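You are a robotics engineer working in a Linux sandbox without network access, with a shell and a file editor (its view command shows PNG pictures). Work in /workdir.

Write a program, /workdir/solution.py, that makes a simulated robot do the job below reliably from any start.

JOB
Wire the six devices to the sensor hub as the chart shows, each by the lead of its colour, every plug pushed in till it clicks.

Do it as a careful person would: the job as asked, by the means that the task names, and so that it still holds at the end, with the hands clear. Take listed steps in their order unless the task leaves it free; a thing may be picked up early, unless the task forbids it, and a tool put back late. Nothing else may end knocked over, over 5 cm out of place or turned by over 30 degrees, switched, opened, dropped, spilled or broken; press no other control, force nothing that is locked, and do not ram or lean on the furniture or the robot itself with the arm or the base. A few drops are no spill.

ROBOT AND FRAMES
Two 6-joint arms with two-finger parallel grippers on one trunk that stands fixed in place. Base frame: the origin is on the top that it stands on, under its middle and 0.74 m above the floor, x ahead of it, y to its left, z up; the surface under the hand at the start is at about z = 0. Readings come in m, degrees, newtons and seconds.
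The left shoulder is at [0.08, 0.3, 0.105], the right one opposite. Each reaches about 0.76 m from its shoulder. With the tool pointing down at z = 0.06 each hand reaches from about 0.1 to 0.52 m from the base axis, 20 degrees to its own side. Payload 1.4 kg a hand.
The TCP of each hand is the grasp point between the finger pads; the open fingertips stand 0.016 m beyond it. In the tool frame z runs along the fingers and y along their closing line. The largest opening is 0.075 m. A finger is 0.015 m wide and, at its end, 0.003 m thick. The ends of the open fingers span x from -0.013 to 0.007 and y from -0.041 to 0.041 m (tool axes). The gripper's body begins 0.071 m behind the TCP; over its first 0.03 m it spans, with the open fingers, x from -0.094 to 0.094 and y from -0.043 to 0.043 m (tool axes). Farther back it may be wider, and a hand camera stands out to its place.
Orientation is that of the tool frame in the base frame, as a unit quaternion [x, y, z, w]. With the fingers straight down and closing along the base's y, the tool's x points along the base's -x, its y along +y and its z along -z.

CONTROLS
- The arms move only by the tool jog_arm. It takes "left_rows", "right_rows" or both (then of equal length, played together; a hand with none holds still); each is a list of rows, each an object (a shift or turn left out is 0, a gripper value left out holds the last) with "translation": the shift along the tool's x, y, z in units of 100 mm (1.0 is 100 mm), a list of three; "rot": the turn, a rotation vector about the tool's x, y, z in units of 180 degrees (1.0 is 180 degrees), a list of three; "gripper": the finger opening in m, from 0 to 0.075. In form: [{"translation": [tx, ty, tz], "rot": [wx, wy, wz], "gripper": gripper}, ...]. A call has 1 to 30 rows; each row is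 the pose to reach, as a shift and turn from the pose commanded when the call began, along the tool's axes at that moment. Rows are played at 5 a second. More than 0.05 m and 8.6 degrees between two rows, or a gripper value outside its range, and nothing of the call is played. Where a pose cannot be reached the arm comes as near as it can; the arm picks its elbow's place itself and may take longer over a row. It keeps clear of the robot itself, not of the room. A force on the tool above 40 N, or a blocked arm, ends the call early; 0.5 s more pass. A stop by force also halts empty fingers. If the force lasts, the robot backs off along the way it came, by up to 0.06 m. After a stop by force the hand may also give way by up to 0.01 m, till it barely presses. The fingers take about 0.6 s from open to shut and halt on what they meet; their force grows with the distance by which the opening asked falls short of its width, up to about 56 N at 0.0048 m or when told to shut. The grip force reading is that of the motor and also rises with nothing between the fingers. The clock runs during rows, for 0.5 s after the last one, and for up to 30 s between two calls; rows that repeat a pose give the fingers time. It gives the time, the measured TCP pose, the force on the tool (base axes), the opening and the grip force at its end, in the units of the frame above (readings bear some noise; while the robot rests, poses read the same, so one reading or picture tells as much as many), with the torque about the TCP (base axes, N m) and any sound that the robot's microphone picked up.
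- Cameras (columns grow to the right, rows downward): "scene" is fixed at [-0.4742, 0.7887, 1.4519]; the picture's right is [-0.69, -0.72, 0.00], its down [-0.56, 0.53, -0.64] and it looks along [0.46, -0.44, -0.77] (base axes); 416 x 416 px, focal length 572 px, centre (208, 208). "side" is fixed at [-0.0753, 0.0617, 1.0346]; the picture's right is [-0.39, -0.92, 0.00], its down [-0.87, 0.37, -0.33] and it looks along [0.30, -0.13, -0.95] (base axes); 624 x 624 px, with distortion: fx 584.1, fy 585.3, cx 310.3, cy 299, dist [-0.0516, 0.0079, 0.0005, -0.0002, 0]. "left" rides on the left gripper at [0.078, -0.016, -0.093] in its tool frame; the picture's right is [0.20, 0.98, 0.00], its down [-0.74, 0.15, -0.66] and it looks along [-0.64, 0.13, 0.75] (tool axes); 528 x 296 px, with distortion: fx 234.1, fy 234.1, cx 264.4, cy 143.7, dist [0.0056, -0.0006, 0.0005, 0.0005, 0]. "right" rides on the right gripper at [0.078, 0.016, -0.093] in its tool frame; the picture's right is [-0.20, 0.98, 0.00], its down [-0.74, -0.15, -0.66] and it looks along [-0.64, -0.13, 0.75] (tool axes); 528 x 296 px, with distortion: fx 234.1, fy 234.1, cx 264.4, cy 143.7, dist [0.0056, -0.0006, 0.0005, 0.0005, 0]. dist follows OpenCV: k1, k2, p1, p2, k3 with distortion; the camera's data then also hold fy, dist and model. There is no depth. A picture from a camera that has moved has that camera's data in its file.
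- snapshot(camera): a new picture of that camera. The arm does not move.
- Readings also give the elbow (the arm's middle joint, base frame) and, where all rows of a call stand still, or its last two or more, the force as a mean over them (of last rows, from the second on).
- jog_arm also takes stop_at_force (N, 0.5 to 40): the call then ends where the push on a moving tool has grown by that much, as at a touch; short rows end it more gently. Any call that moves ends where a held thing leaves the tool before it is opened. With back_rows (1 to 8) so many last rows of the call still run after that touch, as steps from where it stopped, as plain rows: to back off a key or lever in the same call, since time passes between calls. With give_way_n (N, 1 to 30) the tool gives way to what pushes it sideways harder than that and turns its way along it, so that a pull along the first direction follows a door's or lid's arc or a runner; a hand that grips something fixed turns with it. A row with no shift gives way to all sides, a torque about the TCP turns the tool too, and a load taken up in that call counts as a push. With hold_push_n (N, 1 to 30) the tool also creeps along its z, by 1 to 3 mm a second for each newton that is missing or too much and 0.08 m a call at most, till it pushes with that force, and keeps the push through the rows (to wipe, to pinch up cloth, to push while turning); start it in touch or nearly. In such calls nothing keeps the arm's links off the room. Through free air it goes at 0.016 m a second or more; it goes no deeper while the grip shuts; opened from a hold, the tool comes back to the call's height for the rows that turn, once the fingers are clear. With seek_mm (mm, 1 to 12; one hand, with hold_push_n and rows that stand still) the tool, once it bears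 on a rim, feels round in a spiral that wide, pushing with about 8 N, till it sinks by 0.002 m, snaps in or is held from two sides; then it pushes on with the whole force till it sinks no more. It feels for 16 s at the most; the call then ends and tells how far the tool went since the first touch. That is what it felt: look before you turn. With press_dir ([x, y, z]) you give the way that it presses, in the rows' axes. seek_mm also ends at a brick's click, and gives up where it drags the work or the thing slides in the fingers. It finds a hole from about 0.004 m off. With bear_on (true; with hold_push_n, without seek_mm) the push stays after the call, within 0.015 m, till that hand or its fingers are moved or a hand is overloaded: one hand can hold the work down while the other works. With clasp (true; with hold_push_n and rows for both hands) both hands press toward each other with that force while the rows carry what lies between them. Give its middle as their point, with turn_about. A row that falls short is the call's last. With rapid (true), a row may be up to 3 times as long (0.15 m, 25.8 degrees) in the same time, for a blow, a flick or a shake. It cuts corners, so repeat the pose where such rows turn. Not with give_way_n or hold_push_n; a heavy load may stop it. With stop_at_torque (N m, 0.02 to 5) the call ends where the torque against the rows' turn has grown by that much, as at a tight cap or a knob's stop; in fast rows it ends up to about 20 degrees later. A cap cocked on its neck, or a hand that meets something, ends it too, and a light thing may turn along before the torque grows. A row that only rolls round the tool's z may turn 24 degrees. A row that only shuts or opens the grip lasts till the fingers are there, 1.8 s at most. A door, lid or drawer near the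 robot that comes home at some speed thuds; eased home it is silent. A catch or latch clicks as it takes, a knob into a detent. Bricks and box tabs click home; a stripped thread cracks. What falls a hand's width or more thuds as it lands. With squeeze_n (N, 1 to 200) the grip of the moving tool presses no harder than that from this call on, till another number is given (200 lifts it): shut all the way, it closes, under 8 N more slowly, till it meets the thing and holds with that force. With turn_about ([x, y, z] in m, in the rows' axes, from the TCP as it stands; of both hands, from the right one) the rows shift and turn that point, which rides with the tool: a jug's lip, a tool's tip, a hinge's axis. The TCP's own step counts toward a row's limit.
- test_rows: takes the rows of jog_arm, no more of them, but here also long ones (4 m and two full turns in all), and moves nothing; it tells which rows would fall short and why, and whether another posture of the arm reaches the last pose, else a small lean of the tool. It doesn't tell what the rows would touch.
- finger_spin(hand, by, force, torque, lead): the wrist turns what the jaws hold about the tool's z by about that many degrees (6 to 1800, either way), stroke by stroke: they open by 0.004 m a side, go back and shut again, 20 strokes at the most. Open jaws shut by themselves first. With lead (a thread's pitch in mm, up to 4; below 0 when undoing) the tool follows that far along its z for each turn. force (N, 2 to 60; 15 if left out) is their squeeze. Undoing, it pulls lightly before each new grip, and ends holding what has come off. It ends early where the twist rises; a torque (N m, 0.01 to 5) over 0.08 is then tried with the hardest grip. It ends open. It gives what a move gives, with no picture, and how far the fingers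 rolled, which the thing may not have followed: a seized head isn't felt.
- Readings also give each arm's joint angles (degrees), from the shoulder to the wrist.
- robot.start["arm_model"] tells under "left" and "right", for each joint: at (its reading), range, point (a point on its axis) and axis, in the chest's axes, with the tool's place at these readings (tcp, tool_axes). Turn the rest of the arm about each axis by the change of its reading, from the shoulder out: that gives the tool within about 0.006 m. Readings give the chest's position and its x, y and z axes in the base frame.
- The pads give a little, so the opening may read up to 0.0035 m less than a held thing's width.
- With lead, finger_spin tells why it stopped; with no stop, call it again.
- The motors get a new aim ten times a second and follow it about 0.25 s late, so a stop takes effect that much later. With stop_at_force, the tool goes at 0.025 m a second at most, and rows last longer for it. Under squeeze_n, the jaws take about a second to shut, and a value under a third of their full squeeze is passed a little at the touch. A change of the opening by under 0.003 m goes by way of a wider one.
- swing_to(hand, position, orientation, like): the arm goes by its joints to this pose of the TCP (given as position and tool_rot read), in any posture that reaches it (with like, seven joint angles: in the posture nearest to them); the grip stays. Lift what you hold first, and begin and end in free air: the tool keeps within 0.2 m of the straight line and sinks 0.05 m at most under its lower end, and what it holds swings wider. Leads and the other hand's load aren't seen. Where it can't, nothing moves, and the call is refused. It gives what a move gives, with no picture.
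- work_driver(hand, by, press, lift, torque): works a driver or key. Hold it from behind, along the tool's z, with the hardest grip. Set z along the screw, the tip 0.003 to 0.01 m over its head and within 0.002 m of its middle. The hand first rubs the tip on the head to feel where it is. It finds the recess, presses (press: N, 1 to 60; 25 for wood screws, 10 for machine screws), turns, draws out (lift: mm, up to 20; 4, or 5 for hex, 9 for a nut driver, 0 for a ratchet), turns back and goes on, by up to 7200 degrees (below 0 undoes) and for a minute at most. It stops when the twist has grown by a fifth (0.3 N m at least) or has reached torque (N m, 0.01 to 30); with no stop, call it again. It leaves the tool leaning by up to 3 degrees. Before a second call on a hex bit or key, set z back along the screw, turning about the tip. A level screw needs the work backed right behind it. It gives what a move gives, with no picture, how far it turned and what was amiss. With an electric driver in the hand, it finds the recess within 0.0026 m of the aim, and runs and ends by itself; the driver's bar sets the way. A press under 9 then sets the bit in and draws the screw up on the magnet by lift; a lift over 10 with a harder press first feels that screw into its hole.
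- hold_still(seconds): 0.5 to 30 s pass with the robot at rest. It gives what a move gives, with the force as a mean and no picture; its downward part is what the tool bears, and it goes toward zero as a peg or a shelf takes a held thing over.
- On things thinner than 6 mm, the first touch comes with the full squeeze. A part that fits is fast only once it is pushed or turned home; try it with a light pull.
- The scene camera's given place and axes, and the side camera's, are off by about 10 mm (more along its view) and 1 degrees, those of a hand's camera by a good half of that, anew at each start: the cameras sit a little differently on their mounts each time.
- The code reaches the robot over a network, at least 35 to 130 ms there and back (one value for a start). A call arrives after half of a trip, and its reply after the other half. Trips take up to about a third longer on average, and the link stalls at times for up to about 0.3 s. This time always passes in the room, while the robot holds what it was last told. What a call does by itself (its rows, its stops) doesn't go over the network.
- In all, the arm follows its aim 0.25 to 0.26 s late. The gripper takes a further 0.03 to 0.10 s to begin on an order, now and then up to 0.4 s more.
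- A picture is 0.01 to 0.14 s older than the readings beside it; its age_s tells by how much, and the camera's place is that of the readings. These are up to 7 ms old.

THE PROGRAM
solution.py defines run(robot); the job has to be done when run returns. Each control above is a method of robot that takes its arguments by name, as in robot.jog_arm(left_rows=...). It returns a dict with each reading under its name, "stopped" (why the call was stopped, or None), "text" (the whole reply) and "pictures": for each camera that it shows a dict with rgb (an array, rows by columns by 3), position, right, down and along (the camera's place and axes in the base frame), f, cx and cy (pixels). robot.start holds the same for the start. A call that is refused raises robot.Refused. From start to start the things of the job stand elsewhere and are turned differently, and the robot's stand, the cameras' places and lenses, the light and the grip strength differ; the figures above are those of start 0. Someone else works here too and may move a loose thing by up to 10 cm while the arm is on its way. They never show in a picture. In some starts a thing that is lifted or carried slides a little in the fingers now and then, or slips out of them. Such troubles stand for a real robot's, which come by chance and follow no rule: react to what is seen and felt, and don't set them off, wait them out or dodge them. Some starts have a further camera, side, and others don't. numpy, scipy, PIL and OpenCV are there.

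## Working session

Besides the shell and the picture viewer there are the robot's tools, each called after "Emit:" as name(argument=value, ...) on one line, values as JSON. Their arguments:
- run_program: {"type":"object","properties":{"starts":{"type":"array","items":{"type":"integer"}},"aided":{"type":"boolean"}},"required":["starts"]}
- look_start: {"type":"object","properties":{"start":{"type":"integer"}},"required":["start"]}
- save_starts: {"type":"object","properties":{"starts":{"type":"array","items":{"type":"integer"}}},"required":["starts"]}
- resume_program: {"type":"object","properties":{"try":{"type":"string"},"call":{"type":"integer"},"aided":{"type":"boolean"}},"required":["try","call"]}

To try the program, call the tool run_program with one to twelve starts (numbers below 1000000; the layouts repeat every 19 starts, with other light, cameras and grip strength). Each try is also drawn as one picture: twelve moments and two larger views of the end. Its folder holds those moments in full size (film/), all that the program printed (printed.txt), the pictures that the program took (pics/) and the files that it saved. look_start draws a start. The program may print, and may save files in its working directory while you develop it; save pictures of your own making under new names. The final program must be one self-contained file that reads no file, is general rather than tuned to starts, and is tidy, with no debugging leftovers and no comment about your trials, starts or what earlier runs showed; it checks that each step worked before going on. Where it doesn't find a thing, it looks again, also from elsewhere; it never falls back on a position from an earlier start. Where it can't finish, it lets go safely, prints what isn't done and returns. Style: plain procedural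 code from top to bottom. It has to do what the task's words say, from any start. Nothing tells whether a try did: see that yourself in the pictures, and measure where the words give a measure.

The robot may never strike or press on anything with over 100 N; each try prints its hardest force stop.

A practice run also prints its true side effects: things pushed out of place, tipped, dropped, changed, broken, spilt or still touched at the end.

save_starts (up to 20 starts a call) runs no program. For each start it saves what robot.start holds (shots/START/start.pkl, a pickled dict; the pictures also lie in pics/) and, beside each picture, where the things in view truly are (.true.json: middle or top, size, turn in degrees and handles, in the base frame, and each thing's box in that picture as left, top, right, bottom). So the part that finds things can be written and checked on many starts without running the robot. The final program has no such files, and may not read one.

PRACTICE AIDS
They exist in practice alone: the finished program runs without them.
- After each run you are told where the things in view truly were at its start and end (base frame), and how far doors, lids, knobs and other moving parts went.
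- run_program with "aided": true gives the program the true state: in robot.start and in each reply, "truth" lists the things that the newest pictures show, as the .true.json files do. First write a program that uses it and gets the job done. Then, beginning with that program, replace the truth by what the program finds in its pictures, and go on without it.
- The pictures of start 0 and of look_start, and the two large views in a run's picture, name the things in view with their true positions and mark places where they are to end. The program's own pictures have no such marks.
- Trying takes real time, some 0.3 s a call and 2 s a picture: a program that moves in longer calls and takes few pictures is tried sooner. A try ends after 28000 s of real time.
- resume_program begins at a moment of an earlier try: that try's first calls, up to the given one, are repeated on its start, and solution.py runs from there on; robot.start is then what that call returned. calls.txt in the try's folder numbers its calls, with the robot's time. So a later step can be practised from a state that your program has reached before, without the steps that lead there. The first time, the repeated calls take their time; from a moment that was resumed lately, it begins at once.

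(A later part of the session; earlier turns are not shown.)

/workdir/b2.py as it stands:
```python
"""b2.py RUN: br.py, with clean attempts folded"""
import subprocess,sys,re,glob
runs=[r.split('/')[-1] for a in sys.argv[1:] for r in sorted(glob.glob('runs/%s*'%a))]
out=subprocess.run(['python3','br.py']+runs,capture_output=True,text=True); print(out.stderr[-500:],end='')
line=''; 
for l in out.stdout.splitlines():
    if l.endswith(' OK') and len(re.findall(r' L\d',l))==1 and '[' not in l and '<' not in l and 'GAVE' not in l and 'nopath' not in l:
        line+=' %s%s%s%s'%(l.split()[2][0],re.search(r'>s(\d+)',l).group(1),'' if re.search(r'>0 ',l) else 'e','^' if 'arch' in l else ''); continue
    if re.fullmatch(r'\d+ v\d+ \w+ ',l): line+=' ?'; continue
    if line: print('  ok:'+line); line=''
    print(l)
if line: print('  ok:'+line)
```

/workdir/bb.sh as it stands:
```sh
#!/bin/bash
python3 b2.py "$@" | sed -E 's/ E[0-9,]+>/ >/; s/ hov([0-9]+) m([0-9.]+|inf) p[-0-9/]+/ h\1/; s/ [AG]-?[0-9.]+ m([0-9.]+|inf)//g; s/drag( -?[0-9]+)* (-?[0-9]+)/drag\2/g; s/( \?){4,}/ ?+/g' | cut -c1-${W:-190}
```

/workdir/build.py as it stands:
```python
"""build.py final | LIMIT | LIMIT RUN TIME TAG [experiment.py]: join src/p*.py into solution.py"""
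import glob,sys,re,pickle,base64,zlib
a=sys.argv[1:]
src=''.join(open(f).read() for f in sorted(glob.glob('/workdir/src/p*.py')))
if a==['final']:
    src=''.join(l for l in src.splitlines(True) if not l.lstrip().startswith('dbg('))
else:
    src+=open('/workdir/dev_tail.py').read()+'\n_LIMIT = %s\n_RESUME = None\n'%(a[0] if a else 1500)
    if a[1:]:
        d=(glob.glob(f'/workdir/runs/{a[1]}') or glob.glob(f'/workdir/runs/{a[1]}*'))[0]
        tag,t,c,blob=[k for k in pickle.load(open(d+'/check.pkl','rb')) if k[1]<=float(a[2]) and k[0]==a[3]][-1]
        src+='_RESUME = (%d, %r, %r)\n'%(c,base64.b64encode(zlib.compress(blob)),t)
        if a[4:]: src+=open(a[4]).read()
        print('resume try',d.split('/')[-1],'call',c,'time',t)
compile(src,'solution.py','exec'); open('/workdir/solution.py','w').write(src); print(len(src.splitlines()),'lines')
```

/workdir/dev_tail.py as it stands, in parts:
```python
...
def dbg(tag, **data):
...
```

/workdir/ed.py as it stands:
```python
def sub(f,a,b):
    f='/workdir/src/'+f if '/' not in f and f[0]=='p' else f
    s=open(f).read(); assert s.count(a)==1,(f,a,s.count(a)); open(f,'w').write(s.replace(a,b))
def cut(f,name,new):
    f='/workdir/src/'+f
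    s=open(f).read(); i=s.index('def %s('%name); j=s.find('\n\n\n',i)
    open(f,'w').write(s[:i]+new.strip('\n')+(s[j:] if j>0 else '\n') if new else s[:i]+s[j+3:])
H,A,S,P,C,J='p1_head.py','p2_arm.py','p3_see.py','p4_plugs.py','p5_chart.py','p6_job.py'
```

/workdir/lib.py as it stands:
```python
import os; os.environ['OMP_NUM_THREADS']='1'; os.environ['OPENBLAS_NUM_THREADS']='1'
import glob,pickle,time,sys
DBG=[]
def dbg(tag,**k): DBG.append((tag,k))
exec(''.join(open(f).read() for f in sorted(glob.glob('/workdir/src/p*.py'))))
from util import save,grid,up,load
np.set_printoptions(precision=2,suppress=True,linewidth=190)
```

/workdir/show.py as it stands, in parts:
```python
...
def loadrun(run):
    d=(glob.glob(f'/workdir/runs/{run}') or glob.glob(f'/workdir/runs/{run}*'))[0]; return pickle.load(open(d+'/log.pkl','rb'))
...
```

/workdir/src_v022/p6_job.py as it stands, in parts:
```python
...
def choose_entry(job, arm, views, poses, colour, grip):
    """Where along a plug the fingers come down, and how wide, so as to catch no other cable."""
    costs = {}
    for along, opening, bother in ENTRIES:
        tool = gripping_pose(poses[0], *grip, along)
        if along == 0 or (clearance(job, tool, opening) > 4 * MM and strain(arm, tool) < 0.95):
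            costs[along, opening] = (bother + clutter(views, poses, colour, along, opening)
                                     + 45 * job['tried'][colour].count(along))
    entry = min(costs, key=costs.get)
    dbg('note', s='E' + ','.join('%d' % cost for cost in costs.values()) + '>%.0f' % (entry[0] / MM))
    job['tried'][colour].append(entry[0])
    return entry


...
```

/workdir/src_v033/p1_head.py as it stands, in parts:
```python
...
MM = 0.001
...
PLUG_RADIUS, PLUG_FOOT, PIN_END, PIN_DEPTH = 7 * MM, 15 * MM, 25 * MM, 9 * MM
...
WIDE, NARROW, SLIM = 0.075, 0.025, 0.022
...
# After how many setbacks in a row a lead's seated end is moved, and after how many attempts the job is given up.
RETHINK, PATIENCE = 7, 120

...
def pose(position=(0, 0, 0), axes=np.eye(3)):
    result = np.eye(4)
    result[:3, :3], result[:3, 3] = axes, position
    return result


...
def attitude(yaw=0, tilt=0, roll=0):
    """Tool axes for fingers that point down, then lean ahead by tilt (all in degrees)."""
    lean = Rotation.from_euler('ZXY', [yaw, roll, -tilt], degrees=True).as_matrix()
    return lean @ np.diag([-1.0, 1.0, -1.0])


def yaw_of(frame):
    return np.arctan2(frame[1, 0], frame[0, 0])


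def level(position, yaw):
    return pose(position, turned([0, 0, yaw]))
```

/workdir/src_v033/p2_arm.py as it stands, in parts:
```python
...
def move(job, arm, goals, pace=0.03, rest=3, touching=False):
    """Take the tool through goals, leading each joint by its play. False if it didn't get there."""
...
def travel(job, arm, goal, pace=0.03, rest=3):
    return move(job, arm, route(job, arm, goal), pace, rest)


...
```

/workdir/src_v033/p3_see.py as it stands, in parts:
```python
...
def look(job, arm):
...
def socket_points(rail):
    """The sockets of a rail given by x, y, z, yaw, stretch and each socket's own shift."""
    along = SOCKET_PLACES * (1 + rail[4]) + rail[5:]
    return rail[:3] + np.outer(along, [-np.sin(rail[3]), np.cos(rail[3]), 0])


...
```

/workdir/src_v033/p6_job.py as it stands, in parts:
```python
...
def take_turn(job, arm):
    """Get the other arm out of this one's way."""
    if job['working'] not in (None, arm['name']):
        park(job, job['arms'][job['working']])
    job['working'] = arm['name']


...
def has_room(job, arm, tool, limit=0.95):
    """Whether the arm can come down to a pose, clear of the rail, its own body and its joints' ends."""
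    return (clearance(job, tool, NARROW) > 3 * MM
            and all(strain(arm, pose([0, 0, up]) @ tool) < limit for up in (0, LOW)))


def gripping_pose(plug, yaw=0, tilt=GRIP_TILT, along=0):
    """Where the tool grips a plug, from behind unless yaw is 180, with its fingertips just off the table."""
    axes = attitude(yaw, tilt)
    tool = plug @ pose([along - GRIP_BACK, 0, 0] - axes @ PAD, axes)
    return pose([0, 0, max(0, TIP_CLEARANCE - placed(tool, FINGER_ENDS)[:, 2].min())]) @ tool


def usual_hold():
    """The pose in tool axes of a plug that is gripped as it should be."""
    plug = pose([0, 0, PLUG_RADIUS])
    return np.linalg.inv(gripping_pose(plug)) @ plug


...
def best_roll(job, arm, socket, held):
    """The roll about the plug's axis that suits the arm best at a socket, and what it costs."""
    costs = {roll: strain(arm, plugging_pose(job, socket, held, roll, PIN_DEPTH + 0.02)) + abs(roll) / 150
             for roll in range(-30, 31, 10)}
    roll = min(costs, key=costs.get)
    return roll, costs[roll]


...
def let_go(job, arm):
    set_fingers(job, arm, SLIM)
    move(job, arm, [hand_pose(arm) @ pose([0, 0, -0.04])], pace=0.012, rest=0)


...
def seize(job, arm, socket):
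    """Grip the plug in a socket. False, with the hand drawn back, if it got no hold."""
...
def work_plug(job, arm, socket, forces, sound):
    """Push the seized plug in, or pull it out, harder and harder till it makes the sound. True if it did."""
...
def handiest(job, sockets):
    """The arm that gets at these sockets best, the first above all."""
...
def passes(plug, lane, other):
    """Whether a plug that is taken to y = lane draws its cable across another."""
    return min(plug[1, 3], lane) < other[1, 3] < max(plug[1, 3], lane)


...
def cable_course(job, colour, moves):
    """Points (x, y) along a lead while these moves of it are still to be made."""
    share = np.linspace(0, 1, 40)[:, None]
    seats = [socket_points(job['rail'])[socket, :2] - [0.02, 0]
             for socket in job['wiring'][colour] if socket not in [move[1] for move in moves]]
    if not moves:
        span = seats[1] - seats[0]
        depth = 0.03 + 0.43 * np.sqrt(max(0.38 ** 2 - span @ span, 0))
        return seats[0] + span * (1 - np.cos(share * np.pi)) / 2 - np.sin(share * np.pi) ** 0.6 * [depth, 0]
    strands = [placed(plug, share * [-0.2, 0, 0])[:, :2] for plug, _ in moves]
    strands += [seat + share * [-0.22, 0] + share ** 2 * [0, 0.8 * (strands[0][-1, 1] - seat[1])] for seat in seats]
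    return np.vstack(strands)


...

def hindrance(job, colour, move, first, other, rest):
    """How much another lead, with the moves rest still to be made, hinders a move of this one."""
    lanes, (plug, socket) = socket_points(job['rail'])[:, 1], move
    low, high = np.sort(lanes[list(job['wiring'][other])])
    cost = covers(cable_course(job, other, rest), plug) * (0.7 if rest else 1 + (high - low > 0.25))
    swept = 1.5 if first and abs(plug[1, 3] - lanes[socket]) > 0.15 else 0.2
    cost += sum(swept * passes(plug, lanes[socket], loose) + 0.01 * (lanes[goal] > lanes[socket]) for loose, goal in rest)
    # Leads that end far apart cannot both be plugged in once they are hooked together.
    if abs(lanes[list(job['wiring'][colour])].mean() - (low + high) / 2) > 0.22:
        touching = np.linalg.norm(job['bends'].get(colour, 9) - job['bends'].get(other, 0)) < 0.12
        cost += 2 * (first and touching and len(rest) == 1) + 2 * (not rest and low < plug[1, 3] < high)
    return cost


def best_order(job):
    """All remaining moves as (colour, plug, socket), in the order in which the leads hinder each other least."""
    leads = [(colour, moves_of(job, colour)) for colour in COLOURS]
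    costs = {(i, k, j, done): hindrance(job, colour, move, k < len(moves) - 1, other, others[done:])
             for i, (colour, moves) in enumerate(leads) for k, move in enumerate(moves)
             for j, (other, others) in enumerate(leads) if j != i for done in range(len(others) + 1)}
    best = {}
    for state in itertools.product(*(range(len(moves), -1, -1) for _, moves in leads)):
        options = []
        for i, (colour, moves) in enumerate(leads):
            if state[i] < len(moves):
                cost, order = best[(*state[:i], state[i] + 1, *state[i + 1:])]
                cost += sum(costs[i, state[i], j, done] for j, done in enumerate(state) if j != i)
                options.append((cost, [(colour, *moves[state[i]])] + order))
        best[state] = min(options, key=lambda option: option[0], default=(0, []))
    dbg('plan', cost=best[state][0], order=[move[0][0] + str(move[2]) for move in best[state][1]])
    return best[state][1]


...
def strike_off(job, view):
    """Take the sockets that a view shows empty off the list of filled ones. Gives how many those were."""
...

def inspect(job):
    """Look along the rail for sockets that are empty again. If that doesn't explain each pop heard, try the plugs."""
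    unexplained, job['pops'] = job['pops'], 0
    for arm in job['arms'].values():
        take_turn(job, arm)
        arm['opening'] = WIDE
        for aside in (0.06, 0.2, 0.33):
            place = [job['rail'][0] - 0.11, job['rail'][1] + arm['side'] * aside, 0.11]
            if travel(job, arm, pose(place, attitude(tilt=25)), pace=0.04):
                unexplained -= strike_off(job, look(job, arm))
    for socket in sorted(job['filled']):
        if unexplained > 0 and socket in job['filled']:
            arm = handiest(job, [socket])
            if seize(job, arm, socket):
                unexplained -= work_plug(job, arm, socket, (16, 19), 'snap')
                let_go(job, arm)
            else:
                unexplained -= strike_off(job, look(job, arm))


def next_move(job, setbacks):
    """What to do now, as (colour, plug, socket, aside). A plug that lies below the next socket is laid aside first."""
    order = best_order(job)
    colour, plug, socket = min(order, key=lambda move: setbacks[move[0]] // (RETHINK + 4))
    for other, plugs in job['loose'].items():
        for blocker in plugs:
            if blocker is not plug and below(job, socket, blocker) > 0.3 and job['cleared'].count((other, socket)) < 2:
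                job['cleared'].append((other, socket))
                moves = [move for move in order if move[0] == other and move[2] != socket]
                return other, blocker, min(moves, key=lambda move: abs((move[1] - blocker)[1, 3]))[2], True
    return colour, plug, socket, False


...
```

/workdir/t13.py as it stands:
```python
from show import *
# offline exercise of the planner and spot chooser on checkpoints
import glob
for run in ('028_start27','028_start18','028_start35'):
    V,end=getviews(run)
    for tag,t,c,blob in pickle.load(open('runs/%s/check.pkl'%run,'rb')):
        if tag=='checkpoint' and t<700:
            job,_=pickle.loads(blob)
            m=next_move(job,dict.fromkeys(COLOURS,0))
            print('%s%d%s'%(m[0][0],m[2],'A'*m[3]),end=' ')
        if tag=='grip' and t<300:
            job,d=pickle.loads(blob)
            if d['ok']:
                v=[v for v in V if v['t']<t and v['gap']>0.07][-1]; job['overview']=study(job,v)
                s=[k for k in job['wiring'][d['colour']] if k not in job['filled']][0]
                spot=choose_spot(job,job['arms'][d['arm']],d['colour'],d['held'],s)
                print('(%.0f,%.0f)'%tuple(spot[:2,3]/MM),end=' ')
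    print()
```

```bash
cd /workdir; W=170 ./bb.sh 037_start173 037_start104; cat > t24.py <<'E'
from show import *
L,st,job=loadrun(sys.argv[1]); col=sys.argv[2]; S=socket_points(job['rail'])[int(sys.argv[3])]; last=None
for tag,t,c,d,truth in L:
    for q in truth or []:
        if q['name']==col+' plug' and np.linalg.norm(q['centre']-S+[0.016,0,0])<0.015:
            k=(q['centre'],q['yaw'],q['tilt'])
            if k[0]!=last: print('%.0f'%t,k,end='; ')
            last=k[0]
E
python3 t24.py 037_start104 orange 6
```

```text
== 037_start173  chart 0.15 0.98 chart 0.19 0.97  plan y3 g4 o2 g0 y1 p7 b9 b5 o6 g10 g8 p11
  ok: y3 g4 o2 y1^
273 v37 purp 408,-132 y-60 m0.01|454,-98 y-59 m0.01 >s7 l h38 >-17 drag2 down(358,-95,9,0)
323 v39 purp 393,-137 y-67 m0.02 >s11 r ASIDE h40 >0 down(310,-299,12,0)
361 v42 purp 312,-302 y-52 m0.04|327,-94 y-105 m0.18 >s7 l h43 >0 down(269,-113,9,0)
  ok: o6^ g0
538 v55 purp 345,-95 y-163 m0.06|347,-207 y-128 m0.08 >s7 r(180, 20) h56 >0 down(268,-36,13,-78)
  ok: b9e b5^ g10 g8^ ?
824 v79 purp 307,-68 y-73 m0.10 >s11 l(0, 39) h80 >0 down(269,-169,9,0)
867 v82 purp 344,-181 y-56 m0.03|306,-140 y-43 m0.11 >s7 l h83 >-30 drag9 NOGRIP 6.2 drag0
900 v84 purp 339,-179 y-53 m0.05|300,-139 y-45 m0.14 >s7 l h85 >-45 NOGRIP 0.0
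924 v86 purp 342,-179 y-54 m0.04|302,-134 y-44 m0.14 >s7 l h87 >-30 drag1 down(309,16,11,0)
968 v88 purp 334,-167 y-39 m0.07 >s11 r h89 >-17 drag-1 down(309,-382,11,0)
1015 v90 purp 324,30 y140 m0.03 >s7 r(0, 5) h91 >0 down(307,-71,9,0)
  ok: p7 ?
1108 v99 purp 296,-229 y-50 m0.17 >s11 r h100 >-30 drag-0 down(358,-276,10,0)
1148 v101 purp 371,-255 y-84 m0.15 >s11 r h102 >0 NOGRIP 0.0
1166 v103 purp 377,-267 y-36 m0.23 >s11 r h104 >-17 NOGRIP 0.0
1182 v105 purp 375,-267 y-37 m0.21 >s11 r h106 >-30 drag1 TUG11/21 down(356,-236,12,0)
1222 v107 purp 334,-252 y-126 m0.07 >s11 r(180, 20) h108 >26 down(267,-230,13,-60)
1269 v110 purp 278,-239 y-84 m0.07 >s11 l(0, 39) h111 >0 nopath[267, -234, 34] NOGRIP 24.7
1287 v112 purp 277,-238 y-89 m0.08 >s11 l(0, 39) h113 >26 nopath[266, -254, 27] NOGRIP 24.7 >s11 SWAP <pop> work7:-15True L115:4/8/15 OK
1354 v116 purp 357,4 y174 m0.07 >s7 r(180, 39) h117 >-45 NOGRIP 0.0
1373 v118 purp 356,-4 y142 m0.07 >s7 r(0, 5) h119 >26 SNAGGED NOGRIP 12.7 drag9
1407 v121 purp 383,-19 y158 m0.07 >s7 r(0, 5) h122
1423 v123 purp 381,-19 y158 m0.07 >s7 r(0, 5) h124
1439 v125 purp 381,-19 y158 m0.07 >s7 r(0, 5) h126 >42 SNAGGED NOGRIP 13.0 drag5
1472 v128 purp 384,-18 y154 m0.07 >s7 r(0, 5) h129 >-17 drag7 [1489 the held thing left the tool] TUG2/3 >s7 SWAP <pop> work11:-15True OUT(348,-489,100) TUG8/10 L131:1/5/
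1553 v132 purp 353,19 y90 m0.12 >s11 r h133 >-45 drag3 down(267,-19,8,45)
  ok: p11
== 037_start104  chart 0.24 0.99  plan o2 g0 y3 y1 o6 g4 p7 b9 b5 g10 p11 g8
  ok: o2 y3 o6^ g0
249 v36 grey 375,82 y-40 m0.03 >s4 l h37 >-17 drag1 down(336,139,10,0)
287 v38 grey 342,119 y-46 m0.02 >s4 l h39 >0 L42:0/3/5 L44:2/7/14 OK
350 v45 yell 394,-111 y-27 m0.01 >s1 l h46 >-30 drag1 [394 F 46 N] down(263,148,12,0)
399 v47 yell 258,177 y39 m0.03 >s1 r h48 >0 down(269,100,10,0)
440 v50 yell 310,131 y132 m0.01 >s1 l(180, 20) h51 >0 down(362,172,8,64)
480 v53 yell 365,163 y96 m0.02 >s1 r h54 >0 L57:6/8/12/14/15 L59:6/12/20 OK
  ok: p7 b9e
647 v70 blue 363,-165 y41 m0.10 >s5 r h71 >-30 drag1 [681 F 42 N] down(262,-150,10,0)
687 v72 gree 415,-335 y-20 m0.02|390,-394 y-22 m0.02 >s8 r ASIDE h73 >0 down(400,-216,8,0)
  ok: g10 g8
790 v85 purp 342,-2 y53 m0.04 >s11 r h86 >-30 drag3 TUG8/18 down(319,-36,9,0)
830 v87 purp 328,-32 y60 m0.02 >s11 r h88 >0 arch6 L91:0/2/4 L93:3/5/8 L94:-1/1/3 L95:-1/1/3 L97:-1/1/3 L98:-1/1/3 down(359,-407,8,0)
1022 v99 blue 443,-145 y-3 m0.05 >s5 l h100 >-65 drag9 NOGRIP 4.3 drag9
1052 v101 blue 438,-150 y-12 m0.04 >s5 l h102 >-65 drag9 NOGRIP 3.7 drag10
1083 v103 blue 438,-156 y-13 m0.10 >s5 l h104 >-65 drag9 NOGRIP 3.7 drag10
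1114 v105 blue 443,-149 y-1 m0.03 >s5 r h106 >-65 NOGRIP 0.0
1128 v107 blue 437,-139 y-1 m0.01 >s5 l h108 >-17 drag11 NOGRIP 5.7 drag2
  ok: b5
1201 v114 purp 308,-400 y-115 m0.01 >s11 r(0, 5) h115 >0 down(360,-320,7,0)
  ok: p11
194 ([0.444, -0.111, 0.041], -91.0, 91); 195 ([0.442, -0.109, 0.034], -91.0, 90); 196 ([0.444, -0.11, 0.037], -91.0, 91); 197 ([0.447, -0.109, 0.035], -91.0, 90); 199 ([0.449, -0.109, 0.035], -90.0, 91); 201 ([0.455, -0.109, 0.035], -90.0, 91); 811 ([0.455, -0.109, 0.036], -91.0, 89); 812 ([0.454, -0.108, 0.036], -92.0, 87); 813 ([0.454, -0.108, 0.037], -93.0, 85); 814 ([0.454, -0.107, 0.037], -94.0, 83); 814 ([0.454, -0.107, 0.038], -95.0, 82); 815 ([0.454, -0.107, 0.039], -96.0, 80); 818 ([0.453, -0.108, 0.036], -92.0, 87); 820 ([0.453, -0.108, 0.035], -92.0, 90); 823 ([0.453, -0.108, 0.034], -93.0, 93); 847 ([0.453, -0.108, 0.035], -93.0, 91); 848 ([0.453, -0.108, 0.036], -93.0, 88); 849 ([0.453, -0.107, 0.037], -95.0, 84); 849 ([0.453, -0.107, 0.038], -96.0, 81); 850 ([0.453, -0.108, 0.037], -92.0, 84); 853 ([0.453, -0.108, 0.036], -92.0, 86); 866 ([0.453, -0.109, 0.036], -91.0, 87); 877 ([0.453, -0.11, 0.036], -88.0, 87); 911 ([0.453, -0.111, 0.036], -86.0, 87); 1034 ([0.453, -0.111, 0.035], -86.0, 89); 1040 ([0.453, -0.112, 0.035], -83.0, 90); 1042 ([0.453, -0.113, 0.035], -81.0, 89); 1045 ([0.453, -0.111, 0.035], -83.0, 90); 1066 ([0.453, -0.112, 0.035], -83.0, 91); 1072 ([0.453, -0.113, 0.035], -80.0, 91); 1076 ([0.453, -0.112, 0.035], -83.0, 91); 1096 ([0.453, -0.111, 0.035], -83.0, 91); 1102 ([0.453, -0.112, 0.035], -83.0, 90); 1104 ([0.453, -0.113, 0.035], -80.0, 90); 1107 ([0.453, -0.112, 0.035], -83.0, 90); 1120 ([0.453, -0.111, 0.035], -84.0, 91); 1122 ([0.452, -0.111, 0.034], -85.0, 92); 1126 ([0.452, -0.108, 0.035], -92.0, 89); 1139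 ([0.452, -0.109, 0.033], -91.0, 96); 1148 ([0.452, -0.109, 0.034], -90.0, 94); 1170 ([0.452, -0.109, 0.032], -91.0, 97); 1171 ([0.453, -0.109, 0.032], -91.0, 98); 1173 ([0.452, -0.109, 0.033], -90.0, 95); 1174 ([0.452, -0.109, 0.034], -90.0, 94); 1267 ([0.452, -0.11, 0.034], -88.0, 93); 
```

View /workdir/runs/037_start104/film.png

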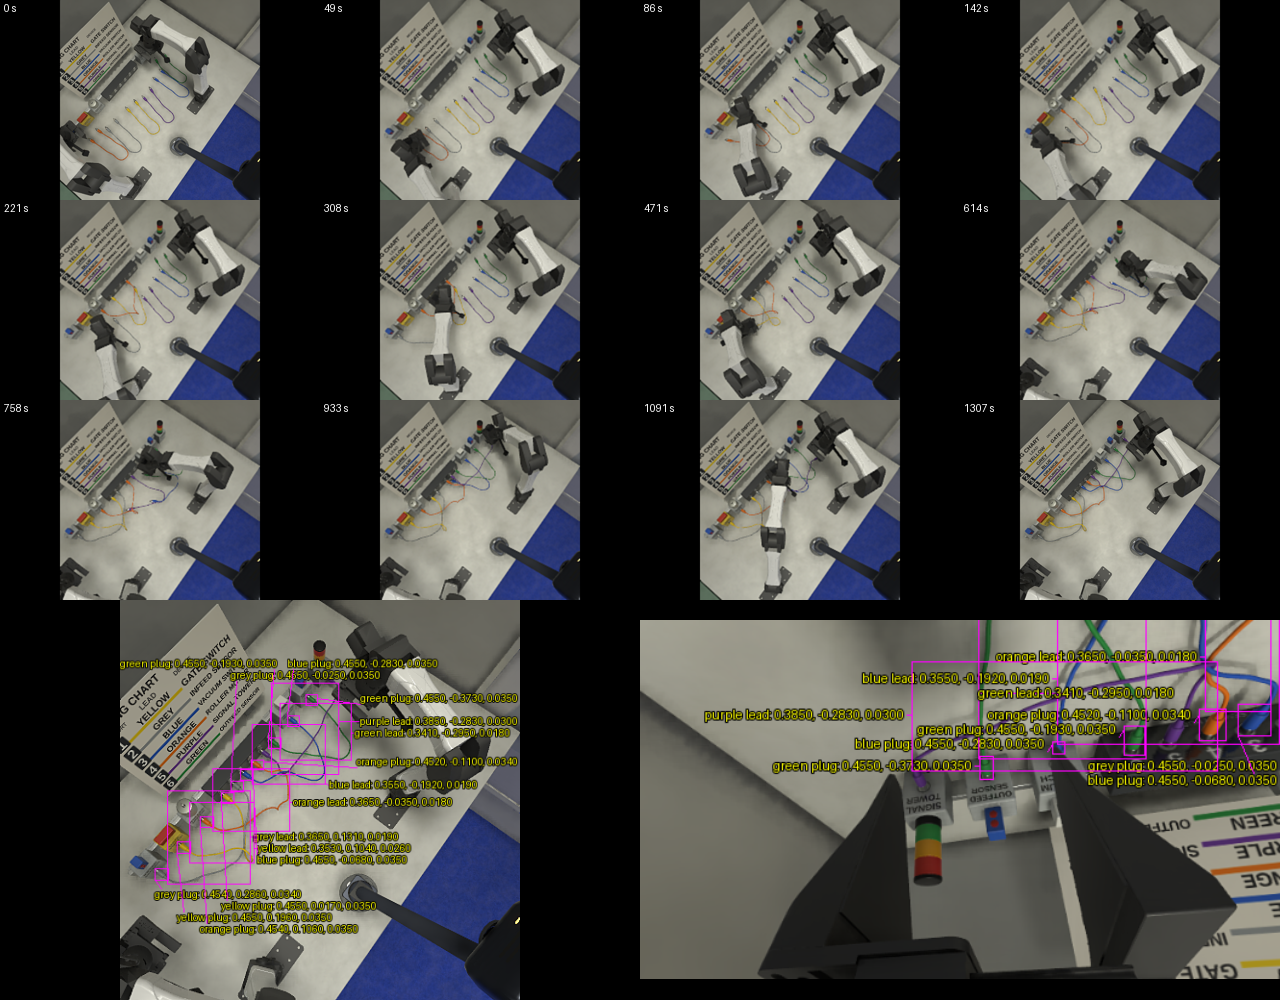

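```bash
cd /workdir && cat > t25.py <<'E'
from show import *
import collections
pre=collections.Counter(); post=collections.Counter(); fin=collections.Counter(); low=collections.Counter(); pops=[]
for d in sorted(glob.glob('runs/03[127]_*')+glob.glob('runs/02[68]_*')):
    L,st,job=loadrun(d.split('/')[1]); face=0.47 if job['rail'][0]>0.445 else 0.42; S=socket_points(job['rail']); col=None; filled={}; hist=collections.defaultdict(list)
    def dep(truth,col,s):
        for q in truth or []:
            if q['name']==col+' plug' and abs(q['centre'][1]-S[s,1])<0.012 and abs(q['centre'][2]-0.035)<0.008 and q['centre'][0]>face-0.04: return round((q['centre'][0]-face)*1000)+25
    for tag,t,c,k,truth in L:
        col=k.get('colour',col)
        if tag=='lined': s=k['socket']
        if tag=='push':
            x=dep(truth,col,s)
            if x is not None: (post if 'snap' in k['heard'] else pre)[x]+=1
        if tag=='filled': filled[k['socket']]=col
        if truth:
            for s_,c_ in filled.items():
                x=dep(truth,c_,s_)
                if not hist[s_] or hist[s_][-1][0]!=x: hist[s_].append((x,int(t)))
        if tag=='reply' and 'pop' in str(k['extra'].get('heard','')):
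            for s_ in hist: hist[s_].append(('POP',int(t)))
    for s_,h in hist.items():
        if len(job['filled'])==12: fin[[x for x,_ in h if x!='POP'][-1]]+=1
        xs=[x for x,_ in h if x!='POP' and x is not None]
        if xs and min(xs)<8: pops.append((d[6:],s_,' '.join('%s'%x for x,_ in h)[:90]))
print('no snap yet',sorted(pre.items())); print('after snap',sorted(post.items())); print('final',fin)
for p in pops[:40]: print(*p)
E
python3 t25.py
```

```text
no snap yet [(0, 7), (1, 181), (2, 81), (3, 170), (4, 224), (5, 188), (6, 76), (7, 28), (8, 44)]
after snap [(8, 17), (9, 121), (10, 477)]
final Counter({10: 315, 9: 173, None: 104, 8: 29, 7: 3})
26_start11 2 10 7 POP None -13 -2 0 1 2 4 8 10 POP 10
26_start16 2 10 POP None -6 -1 2 3 8
26_start2 5 10 POP 10 9 POP None -9 -10 -3 0 1 3 6 10 POP 10 POP 10
28_start18 1 10 9 8 7 8 None 7 6 5 4 None 4 POP None -11 -8 0 2 3 4 10
28_start27 10 10 POP None POP None -5 -7 0 1 5 10 9 POP 9 POP 9 POP None POP None POP None -8 -9 -8 0 1 
28_start27 8 10 POP None POP None POP None POP None -4 -6 1 3 9 POP None POP None
28_start35 4 9 POP None POP None -13 -12 -9 -10 -4 0 1 2 4 10 POP None POP None -9 0 1 2 3 4 7 9
28_start35 2 9 POP 9 POP 9 8 9 7 POP 7 None POP None -12 None -6 -3 0 1 3 4 10
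28_start35 0 9 POP None POP None -7 1 2 4 5 10 POP 10
31_start26 1 10 POP 10 POP 10 POP 10 POP 10 POP 10 POP 10 9 7
31_start26 9 10 9 POP 8 7 POP 7 None 6 POP 6 POP 6 POP 6 POP 6 None 5
31_start26 10 10 POP 10 9 POP 9 None 6 POP 6 POP 6 POP 6 POP 6
31_start26 8 9 POP 9 POP 9 POP 9 POP 9 POP 9 POP 9 6
31_start26 6 10 POP 10 9 10 9 POP 9 POP 9 POP 9 6 POP None POP None -8 0 1 2 5 10
31_start30 4 10 POP None POP None -6 -10 -5 -9 1 3 4 6 10 POP None POP None -10 -8 0 1 3 5 10 POP None 
31_start30 0 10 POP None POP None -5 -8 -1 1 2 5 9 POP None POP None -8 -7 0 1 2 8 10 POP None POP None
31_start36 2 10 9 POP None POP None -5 -2 1 3 6 10
31_start36 6 10 POP None -13 -12 -6 0 1 3 1 None -7 -4 0 1 -1 None -10 -9 0 1 4 9
31_start37 2 10 POP 10 9 8 7 POP 7
31_start37 9 10 9 7 8 None 8 7 6 7 None POP None POP None -8 -5 -1 1 3 4 6 9
31_start37 4 9 POP None -7 0 2 3 5 10 9
31_start37 6 10 POP 10 9 7
31_start38 9 10 POP None POP None -9 0 1 4 10 9
32_start45 4 10 POP None -10 -3 None -6 -4 -5 2 3 None -6 2 3 2 None -9 -7 2 3 None -6 -7 -5 -8 2 3 Non
32_start45 0 9 POP None POP None -8 -9 -7 1 3 10 POP None
37_start104 6 10 9 8 7 8 7
```

```bash
cd /workdir
grep -h "" /dev/null; for r in runs/03[127]_* runs/028_*; do W=900 ./bb.sh $(basename $r) | grep -oE "(\[[0-9]+ [a-zA-Z 0-9]+\] )?(GAVE )?work[0-9]+:[0-9]+(True|False)"; done | sed -E 's/work[0-9]+/work/; s/\[[0-9]+ /[/' | sort | uniq -c; python3 - <<'E'
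from ed import *
cut(J,'inspect','''def inspect(job):
    """Look along the rail for sockets that are empty again, then press the plugs home if there is cause.

    There is if a pop is still unexplained, and at the end, as a tugged plug may creep out a little without a sound.
    """
    unexplained, job['pops'] = job['pops'], 0
    for arm in job['arms'].values():
        take_turn(job, arm)
        arm['opening'] = WIDE
        for aside in (0.06, 0.2, 0.33):
            place = [job['rail'][0] - 0.11, job['rail'][1] + arm['side'] * aside, 0.11]
            if travel(job, arm, pose(place, attitude(tilt=25)), pace=0.04):
                unexplained -= strike_off(job, look(job, arm))
    for socket in sorted(job['filled'], reverse=True):
        if socket in job['filled'] and (unexplained > 0 or not any(job['loose'].values())):
            arm = handiest(job, [socket])
            if seize(job, arm, socket) or seize(job, arm, socket):
                unexplained -= work_plug(job, arm, socket, (16, 19) if unexplained > 0 else (16,), 'snap')
                let_go(job, arm)
            else:
                dbg('note', s='NOSEIZE%d' % socket)
                unexplained -= strike_off(job, look(job, arm))
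''')
E
python3 lint.py | grep -v shadows; sed -n '/^def inspect/,/^def next_move/p' src/p6_job.py | tail -16; cat > t26.py <<'E'
from show import *
for run in ('037_start104','037_start109','032_start39','032_start41'):
    L,st,job=loadrun(run)
    print(run,[handiest(job,[s])['name'][0]+'%d'%best_roll(job,handiest(job,[s]),s,usual_hold())[0] for s in range(12)])
E
python3 t26.py
```

```text
      2 [blocked] work:19False
      1 work:16True
     12 work:19False
unused top set()
long [785, 1085, 1225, 1299, 1488, 1574]
        for aside in (0.06, 0.2, 0.33):
            place = [job['rail'][0] - 0.11, job['rail'][1] + arm['side'] * aside, 0.11]
            if travel(job, arm, pose(place, attitude(tilt=25)), pace=0.04):
                unexplained -= strike_off(job, look(job, arm))
    for socket in sorted(job['filled'], reverse=True):
        if socket in job['filled'] and (unexplained > 0 or not any(job['loose'].values())):
            arm = handiest(job, [socket])
            if seize(job, arm, socket) or seize(job, arm, socket):
                unexplained -= work_plug(job, arm, socket, (16, 19) if unexplained > 0 else (16,), 'snap')
                let_go(job, arm)
            else:
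                dbg('note', s='NOSEIZE%d' % socket)
                unexplained -= strike_off(job, look(job, arm))


def next_move(job, setbacks):
037_start104 ['l0', 'l0', 'l0', 'l0', 'l0', 'r0', 'r0', 'r0', 'r0', 'r0', 'r0', 'r0']
037_start109 ['l0', 'l0', 'l0', 'l0', 'l0', 'l0', 'l0', 'r0', 'r0', 'r0', 'r0', 'r0']
032_start39 ['l0', 'l0', 'l0', 'l0', 'r0', 'r0', 'r0', 'r0', 'r0', 'r0', 'r0', 'r0']
032_start41 ['l0', 'l0', 'l0', 'l0', 'l0', 'l0', 'l0', 'r0', 'r0', 'r0', 'r0', 'r0']
```

```bash
cd /workdir && cat lint.py; python3 lint.py; python3 build.py final; awk 'length>120{print FILENAME": "FNR": "length": "$0}' solution.py
```

```text
import ast,builtins,sys,glob
src=''.join(open(f).read() for f in sorted(glob.glob('/workdir/src/p*.py'))); t=ast.parse(src)
top={n.name for n in t.body if isinstance(n,ast.FunctionDef)}|{x.id for n in t.body if isinstance(n,ast.Assign) for x in ast.walk(n) if isinstance(x,ast.Name) and isinstance(x.ctx,ast.Store)}|{a.asname or a.name for n in t.body if isinstance(n,(ast.Import,ast.ImportFrom)) for a in n.names}
used=set()
for f in t.body:
    loc={x.id for x in ast.walk(f) if isinstance(x,ast.Name) and isinstance(x.ctx,ast.Store)}|{x.arg for x in ast.walk(f) if isinstance(x,ast.arg)}|{x.name for x in ast.walk(f) if isinstance(x,ast.FunctionDef) and x is not f}
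    loads={x.id for x in ast.walk(f) if isinstance(x,ast.Name) and isinstance(x.ctx,ast.Load)}
    used|=loads
    if isinstance(f,ast.FunctionDef):
        for n in loads-loc-top-set(dir(builtins))-{'dbg'}: print('undefined',f.name,n)
        for n in loc-loads-{'_'}: print('unused',f.name,n)
        for n in loc&top: print('shadows',f.name,n)
print('unused top',top-used-{'run'})
defs={n.name:n for n in t.body if isinstance(n,ast.FunctionDef)}
for c in ast.walk(t):
    if isinstance(c,ast.Call) and isinstance(c.func,ast.Name) and c.func.id in defs and not any(isinstance(a,ast.Starred) for a in c.args):
        d=defs[c.func.id].args; n=len(c.args)+len(c.keywords)
        if not len(d.args)-len(d.defaults)<=n<=len(d.args): print('args',c.func.id,c.lineno)
print('long',[i+1 for i,l in enumerate(src.splitlines()) if len(l)>120 and 'dbg(' not in l])
shadows finger_corners y
shadows finger_corners x
shadows finger_corners z
shadows route y
shadows route x
shadows route z
shadows to_pixels y
shadows to_pixels x
shadows find_rings y
shadows find_rings z
shadows flattened y
shadows flattened z
shadows chart_evidence z
shadows look_from z
shadows survey y
shadows survey x
shadows survey z
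shadows look_down y
shadows look_down x
shadows search y
shadows search x
shadows clearance z
shadows arch y
shadows draw_out z
shadows cable_course move
shadows hindrance move
shadows best_order move
shadows next_move move
unused top set()
long [785, 1085, 1225, 1299, 1488, 1574]
1649 lines
solution.py: 774: 122:     seats = [socket_points(job['rail'])[socket] - [0.022, 0, 0] for socket, own in job['filled'].items() if own == colour]
solution.py: 1072: 122:         if along == foremost or (min(along, 0) <= foremost and has_room(job, arm, gripping_pose(poses[0], *grip, along))):
solution.py: 1205: 121:     spots = [level([now[0, 3] - back, now[1, 3], PLUG_RADIUS + 2 * MM], yaw_of(now)) for back in np.arange(0, 0.1, 0.01)]
solution.py: 1278: 121:     """Poses that take the plug in the hand to y = lane so high that its cable, fast in socket twin, is off the table."""
solution.py: 1456: 123:              for back in (0.12, 0.2) for aside in np.arange(-0.45, 0.51, 0.05) for z in (0.1, 0.2) for yaw in (-30, 0, 30)]
solution.py: 1539: 122:     cost += sum(swept * passes(plug, lanes[socket], loose) + 0.01 * (lanes[goal] > lanes[socket]) for loose, goal in rest)
```

```bash
cd /workdir && cat > e10.py <<'E'
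from ed import *
sub(P,"""    seats = [socket_points(job['rail'])[socket] - [0.022, 0, 0] for socket, own in job['filled'].items() if own == colour]
""","""    sockets = [socket for socket, own in job['filled'].items() if own == colour]
    seats = socket_points(job['rail'])[sockets] - [0.022, 0, 0]
""")
sub(J,"""        if along == foremost or (min(along, 0) <= foremost and has_room(job, arm, gripping_pose(poses[0], *grip, along))):
""","""        tool = gripping_pose(poses[0], *grip, along)
        if along == foremost or (min(along, 0) <= foremost and has_room(job, arm, tool)):
""")
sub(J,"""    spots = [level([now[0, 3] - back, now[1, 3], PLUG_RADIUS + 2 * MM], yaw_of(now)) for back in np.arange(0, 0.1, 0.01)]
""","""    spots = [level([now[0, 3] - back, now[1, 3], PLUG_RADIUS + 2 * MM], yaw_of(now))
             for back in np.arange(0, 0.1, 0.01)]
""")
sub(J,"Poses that take the plug in the hand to y = lane so high that its cable, fast in socket twin, is off the table.","Poses that take the held plug to y = lane so high that its cable, fast in socket twin, is off the table.")
sub(J,"""             for back in (0.12, 0.2) for aside in np.arange(-0.45, 0.51, 0.05) for z in (0.1, 0.2) for yaw in (-30, 0, 30)]
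""","""             for back in (0.12, 0.2) for aside in np.arange(-0.45, 0.51, 0.05)
             for z in (0.1, 0.2) for yaw in (-30, 0, 30)]
""")
sub(J,"""    cost += sum(swept * passes(plug, lanes[socket], loose) + 0.01 * (lanes[goal] > lanes[socket]) for loose, goal in rest)
""","""    cost += sum(swept * passes(plug, lanes[socket], loose) + 0.01 * (lanes[goal] > lanes[socket])
                for loose, goal in rest)
""")
sub(J,"if socket not in [move[1] for move in moves]]","if socket not in [goal for _, goal in moves]]")
sub(J,"def hindrance(job, colour, move, first, other, rest):","def hindrance(job, colour, plug, socket, first, other, rest):")
sub(J,"    lanes, (plug, socket) = socket_points(job['rail'])[:, 1], move\n","    lanes = socket_points(job['rail'])[:, 1]\n")
sub(J,"hindrance(job, colour, move, k < len(moves) - 1, other, others[done:])\n             for i, (colour, moves) in enumerate(leads) for k, move in enumerate(moves)","hindrance(job, colour, *moves[k], k < len(moves) - 1, other, others[done:])\n             for i, (colour, moves) in enumerate(leads) for k in range(len(moves))")
sub(J,"min(order, key=lambda move: setbacks[move[0]] // (RETHINK + 4))","min(order, key=lambda step: setbacks[step[0]] // (RETHINK + 4))")
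sub(J,"moves = [move for move in order if move[0] == other and move[2] != socket]","steps = [step for step in order if step[0] == other and step[2] != socket]")
sub(J,"min(moves, key=lambda move: abs((move[1] - blocker)[1, 3]))[2], True","min(steps, key=lambda step: abs((step[1] - blocker)[1, 3]))[2], True")
sub(H,"RETHINK, PATIENCE = 7, 120","RETHINK, PATIENCE = 7, 160")
E
python3 e10.py; python3 lint.py | grep -v "shadows .* [xyz]$"; python3 t13.py | cut -c1-200; python3 t19.py | head -5;  python3 build.py 2800 && rm -rf src_v038 && cp -r src src_v038
```

```text
shadows best_order move
unused top set()
long []
o2 (306,363) y3 (331,17) y1A (356,11) g4 (377,111) y1 (396,231) p11A (331,-110) o6 (306,339) g0 b9 b5 b5 g10 p11A g8 g8 g10 
y3 (308,95) o2 (308,342) p7 (333,-52) b9 (268,-114) p11A (358,-249) o6A (308,356) y1 (308,54) g10 (308,-337) p11 g4 g4 b5 o6 g0 o6 o6 o6 o6 o6 o6 y1 
y3 (267,123) g4 (357,245) g0A g0A (357,250) o2 (307,365) p7 (333,-51) y1 (306,41) o6 g0 g0 g0 g0 g0 g4 g0 g0 g0 g0 g0 g0 g0 g0 
along sd 3.6 mean -1.4 aside sd 3.6 yaw sd 12.1; >6mm 17; backward 3
miss 0 0.1 true 198 false 0
miss 0.1 0.2 true 35 false 1
miss 0.2 0.33 true 10 false 5
visible 259 good 227 poor 10 missed 22
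1769 lines
```

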